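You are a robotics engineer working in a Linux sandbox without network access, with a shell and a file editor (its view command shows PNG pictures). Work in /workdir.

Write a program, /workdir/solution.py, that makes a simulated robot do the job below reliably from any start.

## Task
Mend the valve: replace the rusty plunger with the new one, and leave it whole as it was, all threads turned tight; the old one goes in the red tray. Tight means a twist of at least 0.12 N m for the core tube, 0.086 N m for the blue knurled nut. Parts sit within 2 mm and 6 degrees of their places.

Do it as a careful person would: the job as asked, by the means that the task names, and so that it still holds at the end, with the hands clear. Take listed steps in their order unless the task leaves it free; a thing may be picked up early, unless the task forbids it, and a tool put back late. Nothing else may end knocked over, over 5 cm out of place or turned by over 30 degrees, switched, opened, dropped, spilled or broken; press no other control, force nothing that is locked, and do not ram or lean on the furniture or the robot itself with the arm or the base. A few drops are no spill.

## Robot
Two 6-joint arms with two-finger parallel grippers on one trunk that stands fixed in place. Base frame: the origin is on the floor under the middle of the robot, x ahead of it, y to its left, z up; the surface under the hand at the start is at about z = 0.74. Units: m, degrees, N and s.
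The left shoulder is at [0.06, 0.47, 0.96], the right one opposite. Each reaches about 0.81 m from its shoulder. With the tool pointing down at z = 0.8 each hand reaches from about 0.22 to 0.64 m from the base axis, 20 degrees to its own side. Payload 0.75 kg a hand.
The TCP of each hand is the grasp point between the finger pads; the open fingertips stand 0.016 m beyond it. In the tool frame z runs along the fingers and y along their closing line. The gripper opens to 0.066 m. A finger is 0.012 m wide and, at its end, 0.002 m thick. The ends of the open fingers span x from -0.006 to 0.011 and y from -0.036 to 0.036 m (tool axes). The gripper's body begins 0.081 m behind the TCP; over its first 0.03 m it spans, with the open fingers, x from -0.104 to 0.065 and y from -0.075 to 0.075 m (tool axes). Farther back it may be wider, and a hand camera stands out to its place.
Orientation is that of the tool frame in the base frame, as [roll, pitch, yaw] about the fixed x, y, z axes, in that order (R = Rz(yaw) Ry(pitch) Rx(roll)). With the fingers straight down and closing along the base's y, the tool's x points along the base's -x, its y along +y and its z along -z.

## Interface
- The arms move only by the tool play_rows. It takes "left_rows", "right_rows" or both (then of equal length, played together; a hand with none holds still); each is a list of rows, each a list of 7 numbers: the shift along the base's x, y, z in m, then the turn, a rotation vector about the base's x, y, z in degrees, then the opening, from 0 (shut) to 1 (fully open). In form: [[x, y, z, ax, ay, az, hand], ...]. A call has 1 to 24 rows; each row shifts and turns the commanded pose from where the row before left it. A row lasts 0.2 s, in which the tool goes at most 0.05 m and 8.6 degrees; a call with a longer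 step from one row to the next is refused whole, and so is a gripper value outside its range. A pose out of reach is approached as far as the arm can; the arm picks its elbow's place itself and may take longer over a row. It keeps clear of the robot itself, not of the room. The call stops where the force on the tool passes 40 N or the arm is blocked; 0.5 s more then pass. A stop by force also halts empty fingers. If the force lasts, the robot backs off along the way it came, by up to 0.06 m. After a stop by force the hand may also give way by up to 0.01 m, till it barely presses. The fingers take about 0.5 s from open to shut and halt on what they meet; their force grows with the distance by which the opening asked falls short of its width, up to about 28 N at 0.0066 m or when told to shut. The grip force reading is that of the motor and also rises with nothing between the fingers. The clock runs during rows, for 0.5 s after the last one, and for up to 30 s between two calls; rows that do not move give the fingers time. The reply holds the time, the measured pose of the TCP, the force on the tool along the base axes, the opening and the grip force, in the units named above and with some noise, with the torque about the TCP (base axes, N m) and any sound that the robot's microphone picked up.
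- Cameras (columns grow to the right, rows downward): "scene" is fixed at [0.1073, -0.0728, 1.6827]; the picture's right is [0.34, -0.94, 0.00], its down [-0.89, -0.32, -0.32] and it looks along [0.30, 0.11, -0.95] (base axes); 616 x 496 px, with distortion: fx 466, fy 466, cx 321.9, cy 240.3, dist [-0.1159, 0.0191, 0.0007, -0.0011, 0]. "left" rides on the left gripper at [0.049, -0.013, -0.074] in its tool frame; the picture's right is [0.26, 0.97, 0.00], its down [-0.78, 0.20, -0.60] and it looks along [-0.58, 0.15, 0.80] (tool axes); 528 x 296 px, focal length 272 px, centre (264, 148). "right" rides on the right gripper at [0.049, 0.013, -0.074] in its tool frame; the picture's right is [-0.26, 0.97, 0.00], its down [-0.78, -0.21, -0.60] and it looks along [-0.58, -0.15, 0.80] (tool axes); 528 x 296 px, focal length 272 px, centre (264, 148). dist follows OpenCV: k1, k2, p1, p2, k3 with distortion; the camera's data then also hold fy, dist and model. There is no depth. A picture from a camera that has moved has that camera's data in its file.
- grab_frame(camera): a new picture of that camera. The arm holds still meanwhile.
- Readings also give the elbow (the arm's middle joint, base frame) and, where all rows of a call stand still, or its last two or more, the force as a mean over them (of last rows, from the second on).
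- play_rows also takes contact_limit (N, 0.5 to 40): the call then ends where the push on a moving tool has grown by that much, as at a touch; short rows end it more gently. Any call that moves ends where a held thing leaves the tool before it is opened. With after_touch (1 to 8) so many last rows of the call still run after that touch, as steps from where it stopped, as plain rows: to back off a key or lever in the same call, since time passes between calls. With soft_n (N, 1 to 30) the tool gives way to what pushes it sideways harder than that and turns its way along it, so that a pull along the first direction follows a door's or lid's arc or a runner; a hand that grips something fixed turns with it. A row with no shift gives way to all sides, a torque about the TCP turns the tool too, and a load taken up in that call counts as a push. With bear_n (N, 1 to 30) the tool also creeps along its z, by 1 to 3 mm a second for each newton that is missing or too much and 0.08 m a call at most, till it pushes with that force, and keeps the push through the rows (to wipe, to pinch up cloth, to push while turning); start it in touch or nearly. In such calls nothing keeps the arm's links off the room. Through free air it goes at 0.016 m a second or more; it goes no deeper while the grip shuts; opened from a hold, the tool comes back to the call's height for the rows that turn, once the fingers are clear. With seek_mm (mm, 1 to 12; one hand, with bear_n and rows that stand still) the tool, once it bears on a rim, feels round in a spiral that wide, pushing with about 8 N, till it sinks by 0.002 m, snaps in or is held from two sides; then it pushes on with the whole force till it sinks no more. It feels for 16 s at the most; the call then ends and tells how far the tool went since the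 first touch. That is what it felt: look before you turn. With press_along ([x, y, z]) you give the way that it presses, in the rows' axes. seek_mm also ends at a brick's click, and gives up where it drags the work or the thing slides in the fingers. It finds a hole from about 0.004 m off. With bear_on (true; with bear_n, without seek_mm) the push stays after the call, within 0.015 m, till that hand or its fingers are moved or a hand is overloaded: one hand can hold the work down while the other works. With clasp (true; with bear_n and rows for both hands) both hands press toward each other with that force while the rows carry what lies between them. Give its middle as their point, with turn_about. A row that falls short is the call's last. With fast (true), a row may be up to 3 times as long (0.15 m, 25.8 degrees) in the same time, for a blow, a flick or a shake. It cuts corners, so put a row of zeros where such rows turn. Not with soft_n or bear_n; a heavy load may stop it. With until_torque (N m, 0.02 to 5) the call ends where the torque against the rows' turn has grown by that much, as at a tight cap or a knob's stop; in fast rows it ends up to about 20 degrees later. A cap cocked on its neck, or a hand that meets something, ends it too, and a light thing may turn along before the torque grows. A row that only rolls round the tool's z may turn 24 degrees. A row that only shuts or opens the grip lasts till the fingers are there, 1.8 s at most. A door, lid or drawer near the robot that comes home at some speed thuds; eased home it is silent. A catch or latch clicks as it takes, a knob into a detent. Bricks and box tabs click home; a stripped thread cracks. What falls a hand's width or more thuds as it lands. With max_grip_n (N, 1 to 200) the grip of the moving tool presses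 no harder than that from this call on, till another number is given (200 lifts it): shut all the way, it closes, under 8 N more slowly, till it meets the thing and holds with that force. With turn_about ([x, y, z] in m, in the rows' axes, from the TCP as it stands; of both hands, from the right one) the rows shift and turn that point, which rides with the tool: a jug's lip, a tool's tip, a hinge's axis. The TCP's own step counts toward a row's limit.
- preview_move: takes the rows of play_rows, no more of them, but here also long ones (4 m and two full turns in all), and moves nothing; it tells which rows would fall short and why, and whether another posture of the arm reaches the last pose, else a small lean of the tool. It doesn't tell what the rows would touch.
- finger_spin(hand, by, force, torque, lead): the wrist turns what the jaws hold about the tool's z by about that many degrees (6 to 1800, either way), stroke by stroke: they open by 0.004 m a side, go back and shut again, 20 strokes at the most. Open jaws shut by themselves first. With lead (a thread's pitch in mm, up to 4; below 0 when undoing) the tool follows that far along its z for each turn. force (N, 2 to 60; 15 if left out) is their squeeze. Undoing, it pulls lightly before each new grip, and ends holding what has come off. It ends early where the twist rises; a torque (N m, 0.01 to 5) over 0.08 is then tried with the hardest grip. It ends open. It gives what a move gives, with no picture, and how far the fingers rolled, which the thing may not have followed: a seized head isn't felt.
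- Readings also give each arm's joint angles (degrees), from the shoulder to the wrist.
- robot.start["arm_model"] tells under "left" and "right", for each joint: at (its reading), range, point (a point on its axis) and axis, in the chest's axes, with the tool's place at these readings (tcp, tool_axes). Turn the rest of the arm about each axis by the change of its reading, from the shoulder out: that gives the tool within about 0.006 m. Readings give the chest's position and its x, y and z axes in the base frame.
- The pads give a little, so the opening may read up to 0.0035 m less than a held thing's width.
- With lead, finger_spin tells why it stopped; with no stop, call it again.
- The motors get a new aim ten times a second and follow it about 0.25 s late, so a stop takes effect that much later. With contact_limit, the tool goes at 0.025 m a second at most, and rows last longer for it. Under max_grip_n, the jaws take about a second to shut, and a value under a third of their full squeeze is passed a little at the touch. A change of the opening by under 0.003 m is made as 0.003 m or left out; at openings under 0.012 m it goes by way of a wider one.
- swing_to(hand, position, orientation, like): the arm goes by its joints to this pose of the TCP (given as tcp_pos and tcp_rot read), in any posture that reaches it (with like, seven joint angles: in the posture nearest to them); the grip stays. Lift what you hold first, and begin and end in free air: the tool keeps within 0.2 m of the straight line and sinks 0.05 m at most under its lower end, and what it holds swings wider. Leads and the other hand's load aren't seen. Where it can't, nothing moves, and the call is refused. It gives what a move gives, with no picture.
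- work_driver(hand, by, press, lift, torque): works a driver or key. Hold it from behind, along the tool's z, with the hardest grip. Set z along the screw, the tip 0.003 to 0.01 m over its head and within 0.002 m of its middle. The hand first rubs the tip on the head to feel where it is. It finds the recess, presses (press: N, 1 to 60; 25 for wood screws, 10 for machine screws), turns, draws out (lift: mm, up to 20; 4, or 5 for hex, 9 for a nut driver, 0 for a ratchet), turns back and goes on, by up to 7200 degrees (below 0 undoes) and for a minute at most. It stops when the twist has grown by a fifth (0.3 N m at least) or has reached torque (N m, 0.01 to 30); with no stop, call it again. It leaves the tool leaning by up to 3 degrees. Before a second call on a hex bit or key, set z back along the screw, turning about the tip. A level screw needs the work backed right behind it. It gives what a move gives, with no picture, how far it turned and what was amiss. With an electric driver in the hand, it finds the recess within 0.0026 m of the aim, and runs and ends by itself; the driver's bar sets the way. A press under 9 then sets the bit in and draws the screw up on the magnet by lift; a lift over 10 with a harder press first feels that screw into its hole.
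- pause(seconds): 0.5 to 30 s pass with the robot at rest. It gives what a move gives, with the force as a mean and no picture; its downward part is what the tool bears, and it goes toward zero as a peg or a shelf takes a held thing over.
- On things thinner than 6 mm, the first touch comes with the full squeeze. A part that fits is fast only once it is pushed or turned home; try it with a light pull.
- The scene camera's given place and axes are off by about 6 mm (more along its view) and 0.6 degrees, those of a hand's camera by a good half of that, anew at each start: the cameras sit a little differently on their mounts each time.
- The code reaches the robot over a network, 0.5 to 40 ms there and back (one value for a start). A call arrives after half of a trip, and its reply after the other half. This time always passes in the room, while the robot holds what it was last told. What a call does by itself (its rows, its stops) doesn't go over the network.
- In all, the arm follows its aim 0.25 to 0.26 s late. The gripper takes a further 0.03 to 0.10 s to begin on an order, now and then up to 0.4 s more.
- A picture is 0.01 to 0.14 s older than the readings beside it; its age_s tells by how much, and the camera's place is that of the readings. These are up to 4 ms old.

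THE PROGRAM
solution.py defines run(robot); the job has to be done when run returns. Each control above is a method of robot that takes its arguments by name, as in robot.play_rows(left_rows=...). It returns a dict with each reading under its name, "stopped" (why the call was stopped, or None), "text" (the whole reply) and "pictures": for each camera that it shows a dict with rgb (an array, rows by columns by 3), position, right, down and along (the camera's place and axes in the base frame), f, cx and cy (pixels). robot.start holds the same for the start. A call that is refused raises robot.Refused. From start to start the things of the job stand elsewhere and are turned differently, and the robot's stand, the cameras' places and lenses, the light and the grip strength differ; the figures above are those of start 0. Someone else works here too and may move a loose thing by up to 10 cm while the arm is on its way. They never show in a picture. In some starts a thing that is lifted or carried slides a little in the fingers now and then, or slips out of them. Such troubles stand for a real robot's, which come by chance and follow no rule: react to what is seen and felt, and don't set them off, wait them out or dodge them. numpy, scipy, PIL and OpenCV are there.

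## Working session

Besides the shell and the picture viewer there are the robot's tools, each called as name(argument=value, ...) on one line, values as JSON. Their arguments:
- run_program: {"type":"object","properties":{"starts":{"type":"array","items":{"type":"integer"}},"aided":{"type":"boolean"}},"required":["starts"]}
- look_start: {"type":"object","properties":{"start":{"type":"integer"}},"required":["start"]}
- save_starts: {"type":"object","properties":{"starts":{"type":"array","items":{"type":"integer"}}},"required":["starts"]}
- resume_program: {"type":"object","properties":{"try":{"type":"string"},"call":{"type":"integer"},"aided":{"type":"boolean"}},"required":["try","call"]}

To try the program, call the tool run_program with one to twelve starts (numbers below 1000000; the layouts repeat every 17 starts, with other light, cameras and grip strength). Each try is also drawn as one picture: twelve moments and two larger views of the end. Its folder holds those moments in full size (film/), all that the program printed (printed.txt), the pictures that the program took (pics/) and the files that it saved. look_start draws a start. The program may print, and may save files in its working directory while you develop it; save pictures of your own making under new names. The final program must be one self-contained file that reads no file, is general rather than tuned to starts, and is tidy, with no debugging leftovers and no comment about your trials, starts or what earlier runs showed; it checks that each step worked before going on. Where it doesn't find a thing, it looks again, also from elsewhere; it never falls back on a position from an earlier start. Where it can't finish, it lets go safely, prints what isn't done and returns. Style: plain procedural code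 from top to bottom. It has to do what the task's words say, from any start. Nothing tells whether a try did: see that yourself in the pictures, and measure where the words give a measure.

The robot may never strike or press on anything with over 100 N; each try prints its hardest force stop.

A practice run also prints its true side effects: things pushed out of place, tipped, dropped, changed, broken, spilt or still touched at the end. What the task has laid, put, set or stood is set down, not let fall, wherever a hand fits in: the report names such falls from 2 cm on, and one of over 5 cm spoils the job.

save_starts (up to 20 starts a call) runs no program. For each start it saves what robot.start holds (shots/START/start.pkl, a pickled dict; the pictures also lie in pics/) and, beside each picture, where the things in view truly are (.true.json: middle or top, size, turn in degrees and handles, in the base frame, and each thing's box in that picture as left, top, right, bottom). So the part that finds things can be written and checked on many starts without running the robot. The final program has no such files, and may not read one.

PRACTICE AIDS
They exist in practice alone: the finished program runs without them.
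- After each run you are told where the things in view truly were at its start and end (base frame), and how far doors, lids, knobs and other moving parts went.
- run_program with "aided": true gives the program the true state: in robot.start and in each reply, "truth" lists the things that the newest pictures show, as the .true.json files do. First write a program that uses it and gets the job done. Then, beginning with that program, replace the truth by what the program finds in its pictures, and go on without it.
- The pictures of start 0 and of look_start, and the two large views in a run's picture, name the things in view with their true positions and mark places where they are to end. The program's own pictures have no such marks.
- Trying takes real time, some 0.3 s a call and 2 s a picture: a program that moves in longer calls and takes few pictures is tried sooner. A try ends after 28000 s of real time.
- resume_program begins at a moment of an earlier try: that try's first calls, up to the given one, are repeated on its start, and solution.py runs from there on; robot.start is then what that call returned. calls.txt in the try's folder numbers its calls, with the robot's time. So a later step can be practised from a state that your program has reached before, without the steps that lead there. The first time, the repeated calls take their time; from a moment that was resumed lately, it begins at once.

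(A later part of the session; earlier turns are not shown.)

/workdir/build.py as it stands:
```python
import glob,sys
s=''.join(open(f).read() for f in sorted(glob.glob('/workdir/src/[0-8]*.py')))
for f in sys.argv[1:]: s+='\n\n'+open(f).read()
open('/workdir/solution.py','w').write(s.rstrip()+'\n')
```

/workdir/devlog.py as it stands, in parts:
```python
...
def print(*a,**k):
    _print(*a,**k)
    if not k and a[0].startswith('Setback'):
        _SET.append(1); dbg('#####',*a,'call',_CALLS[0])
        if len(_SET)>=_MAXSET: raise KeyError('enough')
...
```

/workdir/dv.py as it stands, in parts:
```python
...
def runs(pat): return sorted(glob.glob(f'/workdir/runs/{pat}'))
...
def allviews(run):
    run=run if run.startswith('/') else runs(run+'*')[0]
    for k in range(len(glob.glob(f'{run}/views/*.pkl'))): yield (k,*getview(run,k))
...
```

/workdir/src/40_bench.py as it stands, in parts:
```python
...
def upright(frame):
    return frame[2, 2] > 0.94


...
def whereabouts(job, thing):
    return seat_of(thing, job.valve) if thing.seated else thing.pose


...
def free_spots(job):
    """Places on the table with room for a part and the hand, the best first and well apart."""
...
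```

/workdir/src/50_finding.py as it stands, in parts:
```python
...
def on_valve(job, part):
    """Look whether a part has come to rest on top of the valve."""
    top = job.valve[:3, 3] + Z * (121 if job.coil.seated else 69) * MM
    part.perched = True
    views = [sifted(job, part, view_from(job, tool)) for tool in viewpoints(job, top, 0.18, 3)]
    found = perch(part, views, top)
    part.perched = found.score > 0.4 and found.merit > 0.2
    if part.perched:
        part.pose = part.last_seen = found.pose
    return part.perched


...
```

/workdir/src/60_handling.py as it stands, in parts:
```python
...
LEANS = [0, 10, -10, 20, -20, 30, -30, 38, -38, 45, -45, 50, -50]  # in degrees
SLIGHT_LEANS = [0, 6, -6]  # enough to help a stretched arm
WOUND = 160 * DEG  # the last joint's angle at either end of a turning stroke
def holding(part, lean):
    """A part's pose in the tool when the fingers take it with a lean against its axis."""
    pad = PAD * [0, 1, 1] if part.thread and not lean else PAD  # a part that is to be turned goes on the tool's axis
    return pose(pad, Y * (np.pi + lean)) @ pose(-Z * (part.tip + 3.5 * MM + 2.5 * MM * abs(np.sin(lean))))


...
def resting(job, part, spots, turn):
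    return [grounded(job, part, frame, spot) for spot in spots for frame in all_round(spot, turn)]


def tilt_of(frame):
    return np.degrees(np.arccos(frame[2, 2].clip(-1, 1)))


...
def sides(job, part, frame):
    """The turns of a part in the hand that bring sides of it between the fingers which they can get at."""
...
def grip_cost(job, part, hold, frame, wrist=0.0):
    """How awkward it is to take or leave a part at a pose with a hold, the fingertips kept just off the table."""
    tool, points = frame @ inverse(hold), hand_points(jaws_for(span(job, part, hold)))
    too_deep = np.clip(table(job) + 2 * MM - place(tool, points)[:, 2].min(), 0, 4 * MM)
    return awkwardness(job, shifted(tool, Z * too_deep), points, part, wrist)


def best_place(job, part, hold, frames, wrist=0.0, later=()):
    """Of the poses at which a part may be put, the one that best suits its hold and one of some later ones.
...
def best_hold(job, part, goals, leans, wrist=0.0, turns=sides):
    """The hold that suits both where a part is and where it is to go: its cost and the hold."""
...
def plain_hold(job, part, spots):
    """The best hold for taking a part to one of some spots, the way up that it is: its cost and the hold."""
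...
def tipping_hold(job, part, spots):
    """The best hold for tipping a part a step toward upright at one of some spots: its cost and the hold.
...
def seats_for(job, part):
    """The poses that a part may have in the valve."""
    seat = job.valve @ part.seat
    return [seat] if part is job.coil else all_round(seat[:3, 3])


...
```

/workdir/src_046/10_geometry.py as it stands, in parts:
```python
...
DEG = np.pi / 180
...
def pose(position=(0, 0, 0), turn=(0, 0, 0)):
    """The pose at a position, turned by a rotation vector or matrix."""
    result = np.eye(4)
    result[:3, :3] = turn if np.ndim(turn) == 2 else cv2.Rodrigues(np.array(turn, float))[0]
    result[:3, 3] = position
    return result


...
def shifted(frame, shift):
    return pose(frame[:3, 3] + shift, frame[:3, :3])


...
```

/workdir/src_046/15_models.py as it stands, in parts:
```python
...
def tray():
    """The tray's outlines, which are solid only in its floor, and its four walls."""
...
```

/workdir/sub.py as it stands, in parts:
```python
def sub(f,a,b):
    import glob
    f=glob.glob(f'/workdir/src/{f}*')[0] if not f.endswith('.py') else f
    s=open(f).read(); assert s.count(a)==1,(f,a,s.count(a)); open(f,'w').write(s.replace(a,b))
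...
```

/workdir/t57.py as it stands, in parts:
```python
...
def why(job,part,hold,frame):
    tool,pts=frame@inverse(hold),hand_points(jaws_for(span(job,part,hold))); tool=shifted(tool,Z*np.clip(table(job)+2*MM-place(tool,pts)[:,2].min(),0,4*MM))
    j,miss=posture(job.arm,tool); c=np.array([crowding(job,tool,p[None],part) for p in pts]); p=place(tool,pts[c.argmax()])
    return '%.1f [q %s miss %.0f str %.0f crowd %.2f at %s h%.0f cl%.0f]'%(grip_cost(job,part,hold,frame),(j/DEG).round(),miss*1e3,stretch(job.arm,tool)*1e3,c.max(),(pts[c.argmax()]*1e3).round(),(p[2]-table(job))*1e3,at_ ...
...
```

```bash
cd /workdir && cat src/70_threads.py src/80_job.py; cat devlog.py drops.py lg.sh sb.sh
```

```text
# ---------------------------------------------------------------- threads

PITCH = 1.5 * MM


def turn_part(job, part, angle):
    """Turn a threaded part, out with a positive angle, while the hand follows the thread."""
    rise = PITCH * angle / (2 * np.pi)
    part.thread.out += rise
    roll(job.arm, angle, rise)


def grip_thread(job, part, wrist):
    """Shut the jaws on a threaded part in the valve with the wrist wound to one end. Gives the part's pose."""
    arm, thread = job.arm, part.thread

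    def grip_at(frame, yaw):
        return in_reach(arm, pointing(frame[:3, 3] + Z * (thread.tip + 16 * MM), yaw), reach=FULL_REACH)

    frame = seat_of(part, job.valve)
    tool = grip_at(frame, outward(job, frame[:3, 3]) + wrist)
    if np.linalg.norm(tool[:3, 3] - arm.tool[:3, 3]) > 5 * MM:
        travel(job, aloft(job, tool))
        set_jaws(arm, jaws_for(thread.width))
        if lower(arm, tool) > 5 * MM:
            lose(part, frame)
            raise Setback(f"the fingers met something on their way down to the {part.name}")
    elif stretch(arm, tool) > REACH - 0.02:  # a stretched arm sways as its wrist rolls
        move(arm, shifted(tool, Z * 8 * MM))
    roll(arm, wrist - arm.joints[5])
    view = look(arm)
    valve, yaw = valve_in(job, view), heading(-arm.tool[:3, 0])
    if part.period:
        match_seated(job, part, view, valve)
        way = np.sign(wrist)
        yaw -= way * ((way * (yaw - heading(seat_of(part, valve)[:3, 1])) + 4 * DEG) % part.period - 4 * DEG)
    frame = seat_of(part, valve)
    settle(arm, grip_at(frame, yaw), within=0.7 * MM, tries=24)
    if not shut_on(job, part, thread.width):
        raise Setback(f"the fingers didn't get a proper grip on the {part.name}")
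    return frame


def comes_off(arm):
    """Pull lightly, and give whether what the hand holds rises with it, rather than sliding in the fingers."""
    nudge(arm, arm.joints + SAG)
    before = arm.tool
    move(arm, shifted(before, Z * 8 * MM), speed=4 * MM, free=False)
    risen = arm.tool[2, 3] - before[2, 3]
    return risen > 7.5 * MM or risen > 2.5 * MM and force(arm)[2] > -7


def unscrew(job, part):
    """Undo a threaded part stroke by stroke, and lift it off."""
    arm, thread = job.arm, part.thread
    for _ in range(int(thread.length / PITCH * 2) + 4):
        frame = grip_thread(job, part, -WOUND)
        hold = inverse(arm.tool) @ frame
        turn_part(job, part, WOUND - arm.joints[5])
        start = arm.tool
        if thread.out > thread.length - PITCH and comes_off(arm):
            return lift(job, part, hold, start)
        let_go(arm, jaws_for(thread.width))
    raise Setback(f"the {part.name} doesn't come off")


def stroke_in(job, part, nearly_tight):
    """Screw in for one stroke, by small steps near the seat. Gives how far it went till the twist was reached, or None."""
    arm, thread = job.arm, part.thread
    first, centre, twists = arm.joints[5], arm.tool[:2, 3], [0, 0]
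    while arm.joints[5] > 2 * DEG - WOUND and np.linalg.norm(arm.tool[:2, 3] - centre) < 5 * MM:
        far = thread.out > 1.3 * MM
        step = 2 * DEG if twists[-1] > 0.07 or nearly_tight else 55 * DEG if far else 7 * DEG
        turn_part(job, part, -min(step, arm.joints[5] + WOUND))
        reading = arm.reply[arm.hand + "_torque"][2]
        twists.append(reading - np.median(thread.idle))
        if far:
            thread.idle.append(reading)
        if min(twists[-2:]) > thread.twist or twists[-1] > thread.twist + 0.15:
            return first - arm.joints[5]
    return None


def tighten(job, part):
    """Screw a part in till a fresh grip meets the twist at once."""
    went = None
    for _ in range(int(part.thread.length / PITCH * 2) + 6):
        grip_thread(job, part, WOUND)
        went = stroke_in(job, part, went is not None)
        let_go(job.arm, jaws_for(part.thread.width))
        if went is not None and went < 15 * DEG:
            part.thread.out = 0.0
            return
    unscrew(job, part)
    raise Setback(f"the {part.name} doesn't come tight")


def slacken(job, part):
    grip_thread(job, part, -WOUND)
    turn_part(job, part, np.pi)
    let_go(job.arm, jaws_for(part.thread.width))


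def start_thread(job, part):
    """Turn a part that has just been set on its thread, and try whether the thread has caught."""
    arm = job.arm
    part.thread.out, hold = part.thread.length, job.hold
    turn_part(job, part, -WOUND - arm.joints[5])
    start = arm.tool
    if comes_off(arm):
        lift(job, part, hold, start)
        raise Setback(f"the thread of the {part.name} didn't catch")
    let_go(arm, jaws_for(part.thread.width))
# ---------------------------------------------------------------- the job

def clear_away_right_arm(job):
    move(new_arm(job.arm.robot, "right"), pointing([0.3, -0.33, TABLE + 0.32], 0))


def strip(job):
    """Take off the nut, the coil, the core tube and the spring, and set them aside."""
    for part in (job.nut, job.coil, job.tube, job.spring):
        locate(job, part)
        if part.seated:
            if part.thread:
                unscrew(job, part)
            else:
                confirm(job, part)
                fetch(job, part, all_round(free_spots(job)[0]), SLIGHT_LEANS)
            park(job)


def discard(job):
    """Set the rusty plunger down in the tray. One that has fallen in is set down afresh, if the hand can get at it."""
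    part, tray = job.old, job.tray

    def in_tray():
        return not part.seated and within(tray.pose, middle(part, part.pose), [47, 35])

    def goal():
        return placings(job, [tray.pose[:3, 3]], for_good=True)[0]

    locate(job, tray)
    locate(job, part)
    cost, hold = plain_hold(job, part, [tray.pose[:3, 3]])
    if cost > 6 and not part.seated and not in_tray():
        shift(job, part)
        cost, hold = plain_hold(job, part, [tray.pose[:3, 3]])
    if cost < 6 or not in_tray():
        take(job, part, hold)
        sighted(job, tray, hover(job, goal()), 15)
        put_down(job, goal())
    if not in_tray():
        raise Setback("the rusty plunger isn't in the tray")


def refit(job, part):
    """Put a part into the valve, tighten it if it has a thread, and see that it sits right."""
    if part.fitted:
        return
    locate(job, part)
    if not part.seated:
        entries = [shifted(seat, Z * part.entry) for seat in seats_for(job, part)]
        fetch(job, part, entries, [0] if part.thread else SLIGHT_LEANS, WOUND if part.thread else 0)
        insert(job)
        if part.thread:
            start_thread(job, part)
        else:
            release(job)
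    if part.thread:
        tighten(job, part)
    confirm(job, part)
    part.fitted = True


def true_up_coil(job):
    """See that the coil faces the way it did at first, and turn it back where it doesn't."""
    coil, nut = job.coil, job.nut
    for _ in range(4):
        confirm(job, coil)
        if abs(coil.spin) < (4.5 if nut.seated else 2.0) * DEG:
            return
        if nut.seated:
            nut.fitted = False
            slacken(job, nut)
        square_coil(job)
        if nut.seated:
            refit(job, nut)
    raise Setback("the coil doesn't stay square to the valve")


def rebuild(job):
    """Put in the new plunger, the spring, the core tube, the coil and the nut."""
    locate(job, job.tube)
    if not job.tube.seated:  # after a setback, the spring is looked at again before it is covered
        job.spring.fitted = False
    for part in (job.new, job.spring, job.tube, job.coil):
        refit(job, part)
    true_up_coil(job)
    refit(job, job.nut)
    true_up_coil(job)


def free_hand(job):
    """Leave the hand empty and up in the clear, with what it held set down."""
    arm, part = job.arm, job.held
    if part is not None:
        set_jaws(arm, 0)
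        if arm.opening > 6 * MM:
            move(arm, aloft(job, arm.tool), speed=8 * MM)
            return park(job)
        lose(part, arm.tool @ job.hold)
        job.held = None
    if arm.grip == 0:
        let_go(arm, jaws_for(arm.opening))
    if job.valve is not None:
        move(arm, aloft(job, arm.tool), speed=0.015)


def persevere(job, step, tries):
    """Do a step, taking it up again after each setback. Gives whether it was done."""
    for again in range(tries):
        try:
            if again:
                free_hand(job)
            step(job)
            return True
        except (Setback, job.arm.robot.Refused) as setback:
            print("Setback:", setback)
    return False


def withdraw(job):
    free_hand(job)
    move(job.arm, in_reach(job.arm, above(job, job.arm.tool, TABLE + 0.24)))


def run(robot):
    job = new_job(robot)
    steps = [("move the right arm aside", clear_away_right_arm, 1),
             ("find the valve, the tray and the new plunger", survey, 2),
             ("take the valve apart", strip, 10),
             ("put the rusty plunger in the tray", discard, 8),
             ("rebuild the valve with the new plunger", rebuild, 16)]
    while steps and persevere(job, *steps[0][1:]):
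        steps.pop(0)
    persevere(job, withdraw, 3)
    print("Not done: " + "; ".join(words for words, _, _ in steps) if steps else "The valve is mended.")
import pickle as _pk, os as _os, functools as _ft
np.set_printoptions(suppress=True,precision=1,linewidth=200)
_LOG=open('dev.txt','w'); _VIEWS=[]; _TRUTH={}; _DEPTH=[0]; _CALLS=[0]; _JOB=[None]; _STACK=[]
def dbg(*a): print('  '*_DEPTH[0]+' '.join(str(x) for x in a),file=_LOG,flush=True)
U6=np.array([1e3]*3+[57.3]*3)
def _job_state():
    job=_JOB[0]; d=dict(vars(job)); d['arm']={a:b for a,b in vars(job.arm).items() if a not in('robot','reply')}
    d['things']=[{a:b for a,b in vars(t).items() if a not in('colour','solids','corners')} for t in job.things]
    d['held']=job.held and job.held.name
    for k in 'nut coil tube spring old new tray holder cells bare into_clutter'.split(): d.pop(k,None)
    return d
def restore(job,d,maps=None):
    for k,v in d.items():
        if k=='arm': vars(job.arm).update(v)
        elif k=='things':
            for t,s in zip(job.things,v): vars(t).update(s)
        elif k=='held': job.held=next((t for t in job.things if t.name==v),None)
        else: setattr(job,k,v)
    if maps: vars(job).update(maps)
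_look=look
def look(arm):
    v=_look(arm); _CALLS[0]+=1; d=dict(vars(v)); d['image']=cv2.imencode('.png',d['image'].astype(np.uint8))[1]; d['t']=arm.reply['t']; d['job']=_job_state(); d['stack']=list(_STACK); d['truth']=dict(_TRUTH)
    _os.makedirs('views',exist_ok=True); _pk.dump(d,open(f'views/{len(_VIEWS):03d}.pkl','wb')); dbg('look',len(_VIEWS),'call',_CALLS[0]); _VIEWS.append(1)
    return v
_drive=drive
def drive(arm,aims,still=1,**o):
    try: return _drive(arm,aims,still,**o)
    finally:
        r=arm.reply; h=arm.hand
        dbg('. ',r['t'],arm.tool[:3,3]*1e3,'tilt',arm.tool[:2,2]*57.3,'q6 %.0f'%(arm.joints[5]/DEG),'F',r[h+'_contact_force'],'Tz',r[h+'_torque'][2],'op',r[h+'_opening'],r[h+'_grip_force'],r['stopped'] or '',extra(r))
_note=note
def note(arm,reply):
    if reply is not getattr(arm,'reply',None) and reply is not arm.robot.start: _CALLS[0]+=1
    _TRUTH.update({t['name']:t for t in reply.get('truth',[])}); return _note(arm,reply)
def extra(r):
    return ' / '.join(l for l in r['text'].split('\n') if not l.startswith(('t:','left_','right_','chest','left joints','right joints','stopped','truth')))[:200]
def _show(x):
    if isinstance(x,np.ndarray) and x.shape==(4,4): return '<%s z%s y%.0f>'%(x[:3,3]*1e3,(x[:3,2]*100).round().astype(int),heading(x[:3,0])/DEG)
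    if isinstance(x,(float,np.floating)): return '%.4g'%x
    if isinstance(x,(bool,np.bool_,int,str)) or x is None: return str(x)
    if isinstance(x,tuple): return '('+', '.join(map(_show,x))+')'
    if hasattr(x,'name'): return x.name
    if hasattr(x,'score'): return 'fit %.2f m%.2f n%d %s'%(x.score,getattr(x,'merit',0),x.count,_show(x.pose))
    if isinstance(x,list) and x and hasattr(x[0],'score'): return ' | '.join(map(_show,x[:3]))
    return ''
def _trace(name,quiet=False):
    f=globals()[name]
    def g(*a,**k):
        head=name+' '+' '.join(s for s in map(_show,a) if s)
        if not quiet: dbg('>',head,'call',_CALLS[0])
        _DEPTH[0]+=1; _STACK.append(name)
        try: r=f(*a,**k)
        except Setback as e: _DEPTH[0]-=1; _STACK.pop(); dbg('!',name,e); raise
        _DEPTH[0]-=1; _STACK.pop()
        if quiet: dbg('=',head,'->',_show(r))
        elif r is not None: dbg('<',name,_show(r))
        return r
    globals()[name]=g
for _n in 'survey strip discard rebuild free_hand study_valve hunt recognise examine in_valve on_valve take park put_down insert shift fetch grasp square_coil slacken refit true_up_coil unscrew tighten start_thread grip_thread stroke_in lower draw_up'.split(): _trace(_n)
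for _n in 'spot_valve leads perch convincing best_hold comes_off shut_on is_clear settle'.split(): _trace(_n,True)
_fit=fit
def fit(*a,**k):
    r=_fit(*a,**k); _fit.last=r; return r
_check_hold=check_hold
def check_hold(job,view):
    h=job.hold; r=_check_hold(job,view); dbg('= hold',job.held.name,r,_show(job.hold),'chg',step_between(h,job.hold)*U6); return r
_valve_in=valve_in
def valve_in(job,view):
    r=_valve_in(job,view); dbg('= valve %.2f n%d'%(_fit.last.score,_fit.last.count),step_between(job.valve,_fit.last.pose)*U6); return r
_new_job=new_job
def new_job(robot):
    _JOB[0]=_new_job(robot); return _JOB[0]
_map=map_table
def map_table(job,views):
    _map(job,views); _pk.dump(dict(cells=job.cells,bare=job.bare,into_clutter=job.into_clutter),open('maps.pkl','wb'))
_match=match
def match(*a,**k):
    r=_match(*a,**k)
    if _STACK and _STACK[-1] in('in_valve','grip_thread','study_valve'): dbg('= match',_show(r))
    return r
_SET=[]; _print=print; _MAXSET=6
def print(*a,**k):
    _print(*a,**k)
    if not k and a[0].startswith('Setback'):
        _SET.append(1); dbg('#####',*a,'call',_CALLS[0])
        if len(_SET)>=_MAXSET: raise KeyError('enough')
_run=run
def run(robot):
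    try: _run(robot)
    except KeyError as e:
        if 'enough' not in str(e): raise
    _pk.dump(_TRUTH,open('truth.pkl','wb'))
_MAXSET=14; _DROP=SimpleNamespace(rng=None,left=None,n=0,count={})
_P={'nut':.4,'coil':.4,'core tube':.4,'spring':.4,'rusty plunger':.6,'new plunger':.5}; _NDROP=4; _SPAN=0.4
_lift=lift
def lift(job,part,hold,start):
    d=_DROP
    if d.rng is None: d.rng=np.random.default_rng(int(job.arm.robot.start['pictures']['left']['rgb'].astype(int).sum()))
    d.left=d.rng.uniform(0.0,_SPAN) if d.n<_NDROP and d.count.get(part.name,0)<1 and d.rng.random()<_P[part.name] else None
    return _lift(job,part,hold,start)
_run2=run
def run(robot):
    class R:
        def __getattr__(s,n): return getattr(robot,n)
        def play_rows(s,**k):
            job,d=_JOB[0],_DROP; rows=k.get('left_rows')
            if rows and job.held is not None and d.left is not None and rows[0][6]==0:
                for i,r in enumerate(rows):
                    d.left-=np.linalg.norm(r[:3])
                    if d.left<0:
                        g=min(1,(job.arm.opening+0.008)/FULL_OPENING)
                        rep=robot.play_rows(left_rows=rows[:i]+[x[:6]+[g] for x in rows[i:i+3]])
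                        robot.play_rows(left_rows=[[0]*6+[g]]*2); rep=robot.play_rows(left_rows=[[0]*7]*2); _CALLS[0]+=2
                        d.left=None; d.n+=1; d.count[job.held.name]=1; rep['stopped']='induced drop of '+job.held.name+' in '+'/'.join(_STACK[-2:]); return rep
            return robot.play_rows(**k)
    _run2(R())
#!/bin/bash
# lg.sh run [from-pattern] [lines]
f=/workdir/runs/$1/dev.txt
sed -n "/${2:-survey}/,\$p" $f | grep -v '^ *\. ' | grep -v -e 'look ' -e settle -e '> lower' -e '= valve' -e '< grip_thread' -e 'shut_on.*True'| head -${3:-60} | cut -c1-150
#!/bin/bash
# sb.sh run [context]: what led to each setback
./lg.sh $1 '> survey' 5000 | grep -v -e '^ *!' -e '> take' -e '> fetch' -e '> refit' -e '> free_hand' -e '> rebuild' | grep -B${2:-7} "#####" | sed 's/^ *//; s/; the commanded pose is now the measured one//'
```

```bash
cd /workdir && cat dv.py sub.py t57.py t62.py; ls runs | tail -50 | tr '\n' ' '; df -h /workdir | tail -1
```

```text
import glob, pickle, sys, numpy as np, cv2
from PIL import Image
exec(compile(''.join(open(f).read() for f in sorted(glob.glob('/workdir/src/[0-8]*.py'))),'lib','exec'))
np.set_printoptions(suppress=True,precision=2,linewidth=200)
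def draw(view,items,scale=3,crop=None,color=(255,255,0),auto=None):
    v=cv2.resize(np.clip(view.image,0,255).astype(np.uint8),None,fx=scale,fy=scale,interpolation=cv2.INTER_CUBIC); allp=[]
    for solids,frame in items:
        _,px,_=visible_edges(view,solids,frame,3); allp.append(px)
        for p in px: cv2.circle(v,(int((p[0]+.5)*scale),int((p[1]+.5)*scale)),1 if scale>2.5 else 0,color,-1)
    if auto:
        c=np.concatenate(allp); c=(c.min(0)+c.max(0))/2 if len(c) else np.array([264,148]); 
        v=np.pad(v,((auto[1],auto[1]),(auto[0],auto[0]),(0,0))); x=int(c[0]*scale+auto[0]/2); y=int(c[1]*scale+auto[1]/2); v=v[y:y+auto[1],x:x+auto[0]]
    if crop: v=v[int(crop[1]*scale):int(crop[3]*scale),int(crop[0]*scale):int(crop[2]*scale)]
    return np.ascontiguousarray(v[::-1,::-1])
def tile(T,cols=3,out='/workdir/v/a.png'):
    T=list(T)
    while len(T)%cols: T.append(np.zeros_like(T[0]))
    Image.fromarray(np.vstack([np.hstack(T[i:i+cols]) for i in range(0,len(T),cols)])).save(out)
def tune(make,params,cases,steps=(1,0.5,0.25,0.12),refit=None,keys=None):
    """coordinate search on shape params; cases: list of [view,frame]"""
    def score(p):
        S=make(**p); t=0;n=0
        for view,frame in cases:
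            _,px,nn=visible_edges(view,S,frame)
            if len(px)<2: continue
            o,s=edge_peaks(view,px,nn,3); t+=((s*np.exp(-0.5*(o/1.0)**2)).max(1)-0.35).sum(); n+=len(px)
        return t
    p=dict(params); best=score(p)
    for st in steps:
        for k in (keys or p):
            for sg in (1,-1):
                while True:
                    q=dict(p); q[k]+=sg*st; s=score(q)
                    if s>best: best,p=s,q
                    else: break
        if refit: refit(make(**p)); best=score(p)
    return {k:round(v,2) for k,v in p.items()}
def lv(run,k):
    d=pickle.load(open(f'/workdir/runs/{run}/views/{k:03d}.pkl','rb')); d['image']=d['image'].astype(np.float32); return SimpleNamespace(**d)
U6=np.array([1e3]*3+[57.3]*3)
def runs(pat): return sorted(glob.glob(f'/workdir/runs/{pat}'))
def load(run):
    d,k=pickle.load(open(f'{run}/a.pkl','rb')); arm=SimpleNamespace(**d); V=[]
    for f in sorted(glob.glob(f'{run}/views/*.pkl')):
        x=pickle.load(open(f,'rb')); x['image']=x['image'].astype(np.float32); x['maps']=None; V.append(SimpleNamespace(**x))
    return arm,V,k
def replace(arm,v):
    v.tool=true_tool(arm,v.joints,v.read,arm.errors); v.camera=v.tool@arm.mount; v.blockers=moved(fingers(v.opening),v.tool); return v
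exec(compile(''.join(open('/workdir/devlog.py').read().split('def restore')[1].split('_look=look')[0].join(['def restore',''])),'dl','exec'))
def getview(run,k):
    run=run if run.startswith('/') else runs(run+'*')[0]
    d=pickle.load(open(f'{run}/views/{k:03d}.pkl','rb')); d['image']=cv2.imdecode(d['image'],1).astype(np.float32); d['maps']=d['colours']=d['glint']=None
    global new_arm; keep=new_arm; new_arm=lambda r,h:SimpleNamespace(); job=new_job(None); new_arm=keep
    import os
    restore(job,d.pop('job'),pickle.load(open(f'{run}/maps.pkl','rb')) if os.path.exists(f'{run}/maps.pkl') else None)
    job.snags=getattr(job,'snags',[])
    return job,placed(job.arm,SimpleNamespace(**d))
def allviews(run):
    run=run if run.startswith('/') else runs(run+'*')[0]
    for k in range(len(glob.glob(f'{run}/views/*.pkl'))): yield (k,*getview(run,k))
def localview(job,v): return SimpleNamespace(**{**vars(v),'camera':job.arm.mount,'blockers':moved(fingers(v.opening),pose())})
def sub(f,a,b):
    import glob
    f=glob.glob(f'/workdir/src/{f}*')[0] if not f.endswith('.py') else f
    s=open(f).read(); assert s.count(a)==1,(f,a,s.count(a)); open(f,'w').write(s.replace(a,b))
def cut(f,a,b,new):
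    import glob
    f=glob.glob(f'/workdir/src/{f}*')[0]; s=open(f).read(); i=s.index(a); j=s.index(b,i) if b else len(s); open(f,'w').write(s[:i]+new+s[j:])
from dv import *
def mapimg(job,marks=(),S=5):
    im=np.where(job.bare[...,None],np.array([200,220,200]),np.array([90,90,90])).astype(np.uint8)
    im=cv2.resize(im,None,fx=S,fy=S,interpolation=cv2.INTER_NEAREST)
    P=lambda p:((np.atleast_2d(p)[:,:2]-job.cells[0,0,:2])/CELL*S+S/2)[:,::-1].astype(np.int32)
    for s in standing_about(job)+[PLATFORM]: cv2.polylines(im,[cv2.convexHull(P(s.corners))],True,(0,0,200),1)
    cv2.circle(im,tuple(P(job.arm.points[1])[0].tolist()),6,(0,0,0),-1)
    for p,c in marks:
        for q in P(p): cv2.circle(im,tuple(q.tolist()),3,c,-1)
    return np.ascontiguousarray(im[::-1,::-1])
def why(job,part,hold,frame):
    tool,pts=frame@inverse(hold),hand_points(jaws_for(span(job,part,hold))); tool=shifted(tool,Z*np.clip(table(job)+2*MM-place(tool,pts)[:,2].min(),0,4*MM))
    j,miss=posture(job.arm,tool); c=np.array([crowding(job,tool,p[None],part) for p in pts]); p=place(tool,pts[c.argmax()])
    return '%.1f [q %s miss %.0f str %.0f crowd %.2f at %s h%.0f cl%.0f]'%(grip_cost(job,part,hold,frame),(j/DEG).round(),miss*1e3,stretch(job.arm,tool)*1e3,c.max(),(pts[c.argmax()]*1e3).round(),(p[2]-table(job))*1e3,at_cells(job,job.into_clutter,p)*1e3)
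if __name__=='__main__':
  for k in (77,84,91,98):
    job,v=getview('046_start58',k); part=job.spring; frame=part.pose; spots=free_spots(job)
    print(k,frame[:3,3]*1e3,frame[:3,2]); 
    for f in either_way(part,frame):
      for lean in (50,55,-35,-40):
        for side in sides(job,part,f):
            hold=holding(part,lean*DEG)@side
            if (f@inverse(hold))[2,2]<0: print('   ',lean,why(job,part,hold,f))
    if k==77:
      print(np.degrees(job.arm.limits).T)
      for s in spots:
        for lean in (50,55,-35,-40):
            hold=holding(part,lean*DEG); c,fr=best_place(job,part,hold,resting(job,part,s,0*X)); print('  put',s[:2]*1e3,lean,why(job,part,hold,fr))
      Image.fromarray(mapimg(job,[(np.array(spots),(255,0,0))])).save('v/a.png')
from t57 import *
import time
T=[]
for run,ks in (('046_start55',(54,55,56,57)),('046_start55',(58,59,60,61)),('046_start64',(41,42,43,44)),('046_start64',(45,46,47,48))):
    V=[getview(run,k) for k in ks]; job=V[0][0]; part=job.old; part.perched=True; views=[sifted(job,part,v) for _,v in V]
    t=time.time(); f=perch(part,views,job.valve[:3,3]+Z*.069); print(run,'%.2f %.2f'%(f.score,f.merit),middle(part,f.pose)*1e3,f.pose[:3,:3].T,tilt_of(f.pose),'%.1fs'%(time.time()-t))
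    T+=[draw(v,[(part.solids,f.pose)],scale=4,auto=(300,300)) for v in views]
    part.pose=f.pose; c,h=plain_hold(job,part,[job.tray.pose[:3,3]]); print(c,why(job,part,h,f.pose),(f.pose@inverse(h))[:3,2])
tile(T,4)
036_start2 036_start4 036_start6 036_start8 036_start9 037_start0 037_start11 037_start12 037_start16 037_start18 037_start22 037_start24 037_start26 037_start27 037_start29 037_start50 037_start9 038_start9 039_start9 040_start9 041_start9 042_start9 043_start9 044_start26 044_start9 045_start34 045_start35 045_start36 045_start37 045_start38 045_start39 045_start41 045_start42 045_start43 045_start45 045_start46 045_start67 046_start51 046_start52 046_start53 046_start54 046_start55 046_start56 046_start57 046_start58 046_start59 046_start61 046_start62 046_start64 047_start0 /dev/vda        252G  6.7G   75G   9% /
```

```bash
cd /workdir && cat > t63.py <<'EOF'
from t57 import *
import time,sys
for run in runs(sys.argv[1]):
    print(run.split('/')[-1]); prev=None
    for k,job,v in allviews(run):
        st=v.stack
        if not hasattr(job,'bare'): continue
        for t in job.things: t.perched=False
        key=tuple(st)
        if st and st[-1]=='grasp' and key!=prev:
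            if 'rebuild' in st and 'fetch' in st and 'shift' not in st:
                part=next(p for p in (job.new,job.spring,job.tube,job.coil,job.nut) if not p.seated)
                entries=[shifted(s,Z*part.entry) for s in seats_for(job,part)]
                c,h=best_hold(job,part,entries,[0] if part.thread else SLIGHT_LEANS,WOUND if part.thread else 0)
                print('  fetch',part.name,'%.1f'%c,why(job,part,h,part.pose))
            elif 'discard' in st:
                c,h=plain_hold(job,job.old,[job.tray.pose[:3,3]]); print('  discard %.1f'%c,'lean %.0f'%(180-tilt_of(h)))
            elif 'shift' in st:
                part=job.new; sp=free_spots(job)
                print('  shift',tilt_of(part.pose),[ '%.1f'%x[0] for x in ([plain_hold(job,part,sp[:3])]+([] if upright(part.pose) else [tipping_hold(job,part,sp)]))])
        prev=key
EOF
time python t63.py '045_start4[1236]' 2>&1 | cut -c1-160 > v/o1.txt & 
cd /workdir; time python t63.py '045_start3[4579]' 2>&1 | cut -c1-160 > v/o2.txt; wait; cat v/o2.txt v/o1.txt
```

```text
045_start34
  discard 1.0 lean 10
  shift 0.04085698710705106 ['1.3']
  fetch new plunger 0.0 0.0 [q [59. 34. 97. -0. 49. -3.] miss 0 str 446 crowd 0.00 at [-1. 13. 16.] h24 cl-206]
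  fetch spring 0.0 0.0 [q [29. 46. 78. -0. 56.  3.] miss 0 str 506 crowd 0.00 at [-1. 12. 16.] h5 cl-138]
  fetch core tube 0.1 0.0 [q [ 49.  26. 111.  -1.  42.   3.] miss 0 str 389 crowd 0.00 at [-1. 16. 16.] h28 cl-189]
  fetch core tube 0.1 0.0 [q [ 50.  27. 110.  -0.  43.  -5.] miss 0 str 392 crowd 0.00 at [-1. 16. 16.] h27 cl-194]
  fetch core tube 0.1 0.0 [q [ 49.  26. 111.  -0.  43.   4.] miss 0 str 390 crowd 0.00 at [-1. 16. 16.] h28 cl-189]
  fetch coil 0.2 0.0 [q [61. 50. 68.  1. 62. -1.] miss 0 str 533 crowd 0.00 at [-1. 29. 16.] h10 cl-140]
  fetch nut 0.1 0.0 [q [34. 35. 99.  1. 45. -2.] miss 0 str 436 crowd 0.00 at [-1. 22. 16.] h4 cl-135]
045_start35
  discard 1.0 lean 10
  fetch new plunger 0.0 0.0 [q [36. 47. 72. -0. 62.  5.] miss 0 str 523 crowd 0.00 at [-1. 13. 16.] h24 cl-14]
  fetch spring 0.0 0.0 [q [ 20.  31. 107.  -0.  41.   1.] miss 0 str 407 crowd 0.00 at [-1. 12. 16.] h5 cl-90]
  fetch core tube 0.0 0.0 [q [ 36.  15. 131.  -0.  34.   4.] miss 0 str 304 crowd 0.00 at [-1. 16. 16.] h28 cl-130]
  fetch core tube 0.6 0.6 [q [  52.   16.  130.    0.   34. -116.] miss 0 str 310 crowd 0.00 at [-1. 16. 16.] h27 cl-221]
  fetch coil 0.4 0.1 [q [26. 40. 87. -0. 52. 24.] miss 0 str 477 crowd 0.00 at [-1. 29. 16.] h9 cl-110]
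  fetch nut 0.0 0.0 [q [ 30.  27. 116.  -1.  37.  -3.] miss 0 str 371 crowd 0.00 at [-1. 22. 16.] h4 cl-131]
045_start37
  discard 0.0 lean 0
  fetch new plunger 0.1 0.1 [q [ 45.  25. 114.  -0.  41.  19.] miss 0 str 378 crowd 0.00 at [-1. 13. 16.] h24 cl-240]
  fetch spring 0.0 0.0 [q [ 14.  32. 105.   0.  42.  -2.] miss 0 str 413 crowd 0.00 at [-1. 12. 16.] h5 cl-105]
  fetch core tube 0.1 0.1 [q [ 57.  29. 106.   1.  45.  11.] miss 0 str 412 crowd 0.00 at [-1. 16. 16.] h27 cl-171]
  fetch coil 0.3 0.0 [q [22. 40. 88. -0. 52.  6.] miss 0 str 475 crowd 0.00 at [-1. 29. 16.] h9 cl-107]
  fetch nut 0.0 0.0 [q [ 21.  25. 120.  -0.  35.  -7.] miss 0 str 354 crowd 0.00 at [-1. 22. 16.] h3 cl-125]
  fetch nut 0.0 0.0 [q [ 11.  32. 106.  -0.  42.   7.] miss 0 str 410 crowd 0.00 at [-1. 22. 16.] h3 cl-75]
045_start39
  discard 1.0 lean 10
  shift 0.1576468127261808 ['1.9']
  fetch new plunger 0.2 0.2 [q [ 46.  17. 130.   0.  33.  46.] miss 0 str 307 crowd 0.00 at [-1. 13. 16.] h24 cl-154]
  fetch spring 0.1 0.1 [q [63. 41. 88. -0. 51. 21.] miss 0 str 475 crowd 0.06 at [ 28. -76. -99.] h119 cl-37]
  fetch core tube 0.1 0.0 [q [ 33.  16. 131.  -0.  33.   2.] miss 0 str 306 crowd 0.00 at [-1. 16. 16.] h28 cl-80]
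  fetch coil 0.0 0.0 [q [33. 46. 77.  0. 57.  1.] miss 0 str 510 crowd 0.00 at [-1. 29. 16.] h10 cl-73]
  fetch nut 0.1 0.0 [q [57. 51. 69. -0. 60.  1.] miss 0 str 531 crowd 0.00 at [-1. 22. 16.] h4 cl-144]
045_start41
  discard 2.4 lean 20
  shift 0.2466117889741451 ['1.6']
  fetch new plunger 0.0 0.0 [q [ 42.  22. 121.  -0.  38.  -2.] miss 0 str 350 crowd 0.00 at [-1. 13. 16.] h24 cl-90]
  fetch spring 0.1 0.0 [q [ 52.  29. 113.   0.  38.  -6.] miss 0 str 381 crowd 0.00 at [-1. 12. 16.] h5 cl-155]
  fetch core tube 0.0 0.0 [q [33. 35. 94. -0. 51.  3.] miss 0 str 456 crowd 0.00 at [-1. 16. 16.] h28 cl-105]
  fetch coil 0.2 0.0 [q [39. 50. 68. -0. 62. -7.] miss 0 str 534 crowd 0.00 at [-1. 29. 16.] h10 cl-110]
  fetch nut 0.0 0.0 [q [ 42.  33. 104.   0.  43.  -3.] miss 0 str 419 crowd 0.00 at [-1. 22. 16.] h4 cl-130]
045_start42
  discard 2.1 lean 20
  fetch new plunger 0.0 0.0 [q [46. 52. 62. -0. 66.  2.] miss 0 str 547 crowd 0.00 at [-1. 13. 16.] h24 cl-25]
  fetch spring 0.0 0.0 [q [ 21.  33. 104.  -0.  43.  -4.] miss 0 str 417 crowd 0.00 at [-1. 12. 16.] h5 cl-110]
  fetch core tube 0.0 0.0 [q [ 36.  15. 132.  -0.  33.   4.] miss 0 str 300 crowd 0.00 at [-1. 16. 16.] h27 cl-130]
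  fetch coil 0.3 0.0 [q [28. 42. 85. -0. 53. -3.] miss 0 str 485 crowd 0.00 at [-1. 29. 16.] h10 cl-115]
  fetch nut 0.0 0.0 [q [ 29.  26. 118.  -1.  36.   4.] miss 0 str 362 crowd 0.00 at [-1. 22. 16.] h4 cl-129]
045_start43
  discard 14.2 lean 50
  fetch new plunger 0.9 0.0 [q [56. 42. 82.  1. 51. -6.] miss 0 str 494 crowd 0.00 at [-1. 13. 16.] h25 cl-225]
  fetch spring 0.9 0.0 [q [ 44.  31. 109.   1.  35.   1.] miss 0 str 399 crowd 0.00 at [-1. 12. 16.] h5 cl-90]
  fetch core tube 4.2 0.0 [q [39. 51. 62. -0. 67. -7.] miss 0 str 548 crowd 0.00 at [-1. 16. 16.] h28 cl-125]
  fetch coil 1.8 0.0 [q [ 55.  33. 102.   1.  38.  -6.] miss 0 str 426 crowd 0.00 at [-1. 29. 16.] h11 cl-160]
  fetch nut 4.4 0.0 [q [44. 43. 84.  0. 53. -2.] miss 0 str 489 crowd 0.00 at [-1. 22. 16.] h4 cl-130]
045_start46
  discard 0.7 lean 0
  shift 89.98233227656505 ['0.9', '1.1']
  fetch new plunger 0.0 0.0 [q [59. 36. 93. -0. 51. -0.] miss 0 str 459 crowd 0.00 at [-1. 13. 16.] h24 cl-85]
  fetch spring 0.2 0.2 [q [ 13.  20. 131.  -0.  29.  -1.] miss 0 str 304 crowd 0.00 at [-1. 12. 16.] h5 cl-121]
  fetch core tube 0.1 0.0 [q [15. 40. 84. -1. 55.  0.] miss 0 str 486 crowd 0.00 at [-1. 16. 16.] h28 cl-101]
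  fetch coil 0.3 0.0 [q [ 49.  31. 107.  -0.  42.   3.] miss 0 str 406 crowd 0.00 at [-1. 29. 16.] h10 cl-160]
  fetch nut 0.1 0.0 [q [ 13.  28. 114.  -1.  38.  -2.] miss 0 str 378 crowd 0.00 at [-1. 22. 16.] h4 cl-130]
real	0m21.804s
user	0m21.133s
sys	0m0.133s

real	0m45.961s
user	0m45.427s
sys	0m0.147s
```

```bash
cd /workdir && ./lg.sh 045_start43 '> discard' 22; cat > t64.py <<'EOF'
from t57 import *
for k,job,v in allviews('045_start43'):
    if 'discard' in v.stack: break
for t in job.things: t.perched=False
part=job.old; fr=whereabouts(job,part); goals=resting(job,part,[job.tray.pose[:3,3]],fr[:3,:3])
for lean in LEANS:
    hs=[holding(part,lean*DEG)@s for s in sides(job,part,fr)]
    h=min(hs,key=lambda h:grip_cost(job,part,h,fr)); g=best_place(job,part,h,goals)[1]
    print(lean,why(job,part,h,fr),'|',why(job,part,h,g))
EOF
python t64.py
```

```text
> discard  call 477
  = best_hold rusty plunger -> (11.04, <[26.1  0.  31.4] z[-77   0 -64] y90>)
  > take rusty plunger <[26.1  0.  31.4] z[-77   0 -64] y90> call 477
    > grasp rusty plunger <[26.1  0.  31.4] z[-77   0 -64] y90> call 477
      < lower -0.001007
    < grasp <[25.5  0.3 30.4] z[-77   0 -64] y90>
    > draw_up <[405.5  -6.  819.5] z[ 77  -2 -64] y179> 0.02 call 496
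  = hold rusty plunger True <[25.1  0.1 28.7] z[-77   0 -64] y90> chg [-0.3  0.1 -1.6 -0.   0.1  0. ]
  = convincing fit 0.50 m0.43 n110 <[ 493.3 -134.5  737.6] z[  0  -1 100] y122> -> True
  > put_down <[ 493.3 -134.5  742.6] z[  0   0 100] y30> call 511
    < lower 0.009448
    = convincing fit 0.67 m0.51 n74 <[ 492.9 -135.4  743.2] z[  1   0 100] y25> -> True
> rebuild  call 539
  > refit new plunger call 539
    > fetch new plunger 0 call 539
      = best_hold new plunger 0 -> (0.8766, <[ 6.5  0.  40.1] z[-10   0 -99] y120>)
      > take new plunger <[ 6.5  0.  40.1] z[-10   0 -99] y120> call 539
        > grasp new plunger <[ 6.5  0.  40.1] z[-10   0 -99] y120> call 539
          = convincing fit 0.56 m0.25 n87 <[346.6  46.4 738.5] z[  0   0 100] y0> -> True
          = convincing fit 0.59 m0.26 n105 <[346.6  46.3 738.4] z[  0   0 100] y-3> -> True
          < lower -0.0001384
        < grasp <[ 5.   0.4 40.1] z[-11   0 -99] y120>
0 1.9 [q [ 53.  61.  36.   0.  83. 157.] miss 0 str 592 crowd 0.00 at [-1. 13. 16.] h66 cl-219] | 55.4 [q [  54.   70.    2.   -0.   99. -172.] miss 101 str 741 crowd 0.00 at [-1. 13. 16.] h28 cl-61]
10 0.1 [q [54. 51. 55. -1. 64.  8.] miss 0 str 562 crowd 0.10 at [ 9. 13. 16.] h66 cl-209] | 47.1 [q [54. 70.  2.  1. 84. -7.] miss 94 str 711 crowd 0.00 at [-1. 13. 16.] h29 cl-54]
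-10 0.6 [q [ 50.  57.  45.  10.  76. 106.] miss 0 str 580 crowd 0.10 at [-1. 13. 16.] h66 cl-224] | 46.1 [q [  55.   70.    2.   -1.   83. -172.] miss 91 str 704 crowd 0.00 at [-1. 13. 16.] h28 cl-61]
20 0.2 [q [54. 44. 71. -4. 46. 10.] miss 0 str 525 crowd 0.16 at [ 9. 13. 16.] h65 cl-209] | 42.6 [q [57. 70.  2. -9. 66. 26.] miss 101 str 681 crowd 0.00 at [-1. 13. 16.] h31 cl-65]
-20 0.7 [q [46. 54. 51. 21. 70. 99.] miss 0 str 569 crowd 0.16 at [-1. 13. 16.] h65 cl-224] | 40.7 [q [ 52.  70.   2.   8.  69. 156.] miss 95 str 674 crowd 0.00 at [-1. 13. 16.] h27 cl-68]
30 0.5 [q [ 58.  41.  80. -24.  34.  43.] miss 0 str 499 crowd 0.20 at [ 9. 13. 16.] h65 cl-209] | 38.0 [q [53. 70. 14.  5. 54. -9.] miss 117 str 642 crowd 0.00 at [-1. 13. 16.] h32 cl-54]
-30 0.7 [q [ 64.  53.  56. -32.  67. -90.] miss 0 str 560 crowd 0.20 at [-1. 13. 16.] h65 cl-198] | 40.4 [q [ 53.  70.  14.   5.  55. 171.] miss 115 str 636 crowd 0.68 at [-105.  -12.  -92.] h69 cl-195]
38 0.7 [q [ 62.  42.  81. -46.  38.  79.] miss 0 str 496 crowd 0.20 at [ 9. 13. 16.] h65 cl-213] | 30.6 [q [56. 70. 17. -8. 47. 13.] miss 103 str 618 crowd 0.18 at [ 65. -12. -72.] h62 cl-156]
-38 0.7 [q [ 66.  54.  59. -41.  66. -83.] miss 0 str 554 crowd 0.20 at [-1. 13. 16.] h65 cl-198] | 35.5 [q [  59.   70.   17.  -22.   51. -144.] miss 114 str 624 crowd 0.38 at [-92. -25. -92.] h57 cl-195]
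45 0.7 [q [ 64.  42.  86. -62.  36.  95.] miss 0 str 483 crowd 0.19 at [ 9. 13. 16.] h65 cl-208] | 18.3 [q [ 53.  70.  30.  11.  33. -15.] miss 40 str 599 crowd 0.79 at [ 65. -24. -72.] h50 cl-164]
-45 0.6 [q [ 68.  55.  60. -50.  67. -77.] miss 0 str 551 crowd 0.19 at [-1. 13. 16.] h65 cl-198] | 27.2 [q [  60.   70.   24.  -30.   42. -135.] miss 85 str 608 crowd 0.52 at [-79. -25. -92.] h49 cl-188]
50 0.7 [q [ 68.  48.  77. -63.  52. 106.] miss 0 str 510 crowd 0.17 at [ 9. 13. 16.] h65 cl-213] | 11.3 [q [ 57.  70.  39. -21.  23.  26.] miss 0 str 588 crowd 0.97 at [ 65.   0. -72.] h41 cl-159]
-50 0.6 [q [ 66.  42.  89. -75.  37. -71.] miss 0 str 471 crowd 0.17 at [-1. 13. 16.] h65 cl-205] | 21.8 [q [  61.   70.   31.  -41.   36. -125.] miss 54 str 598 crowd 0.81 at [-66. -25. -92.] h47 cl-181]
```

```bash
cd /workdir && python - <<'EOF'
from sub import *
sub('50',"found.score > 0.4 and found.merit > 0.2","found.score > 0.45 and found.merit > 0.2")
EOF
python build.py devlog.py && python -c "import ast;ast.parse(open('solution.py').read())"
```

```text
(no output)
```

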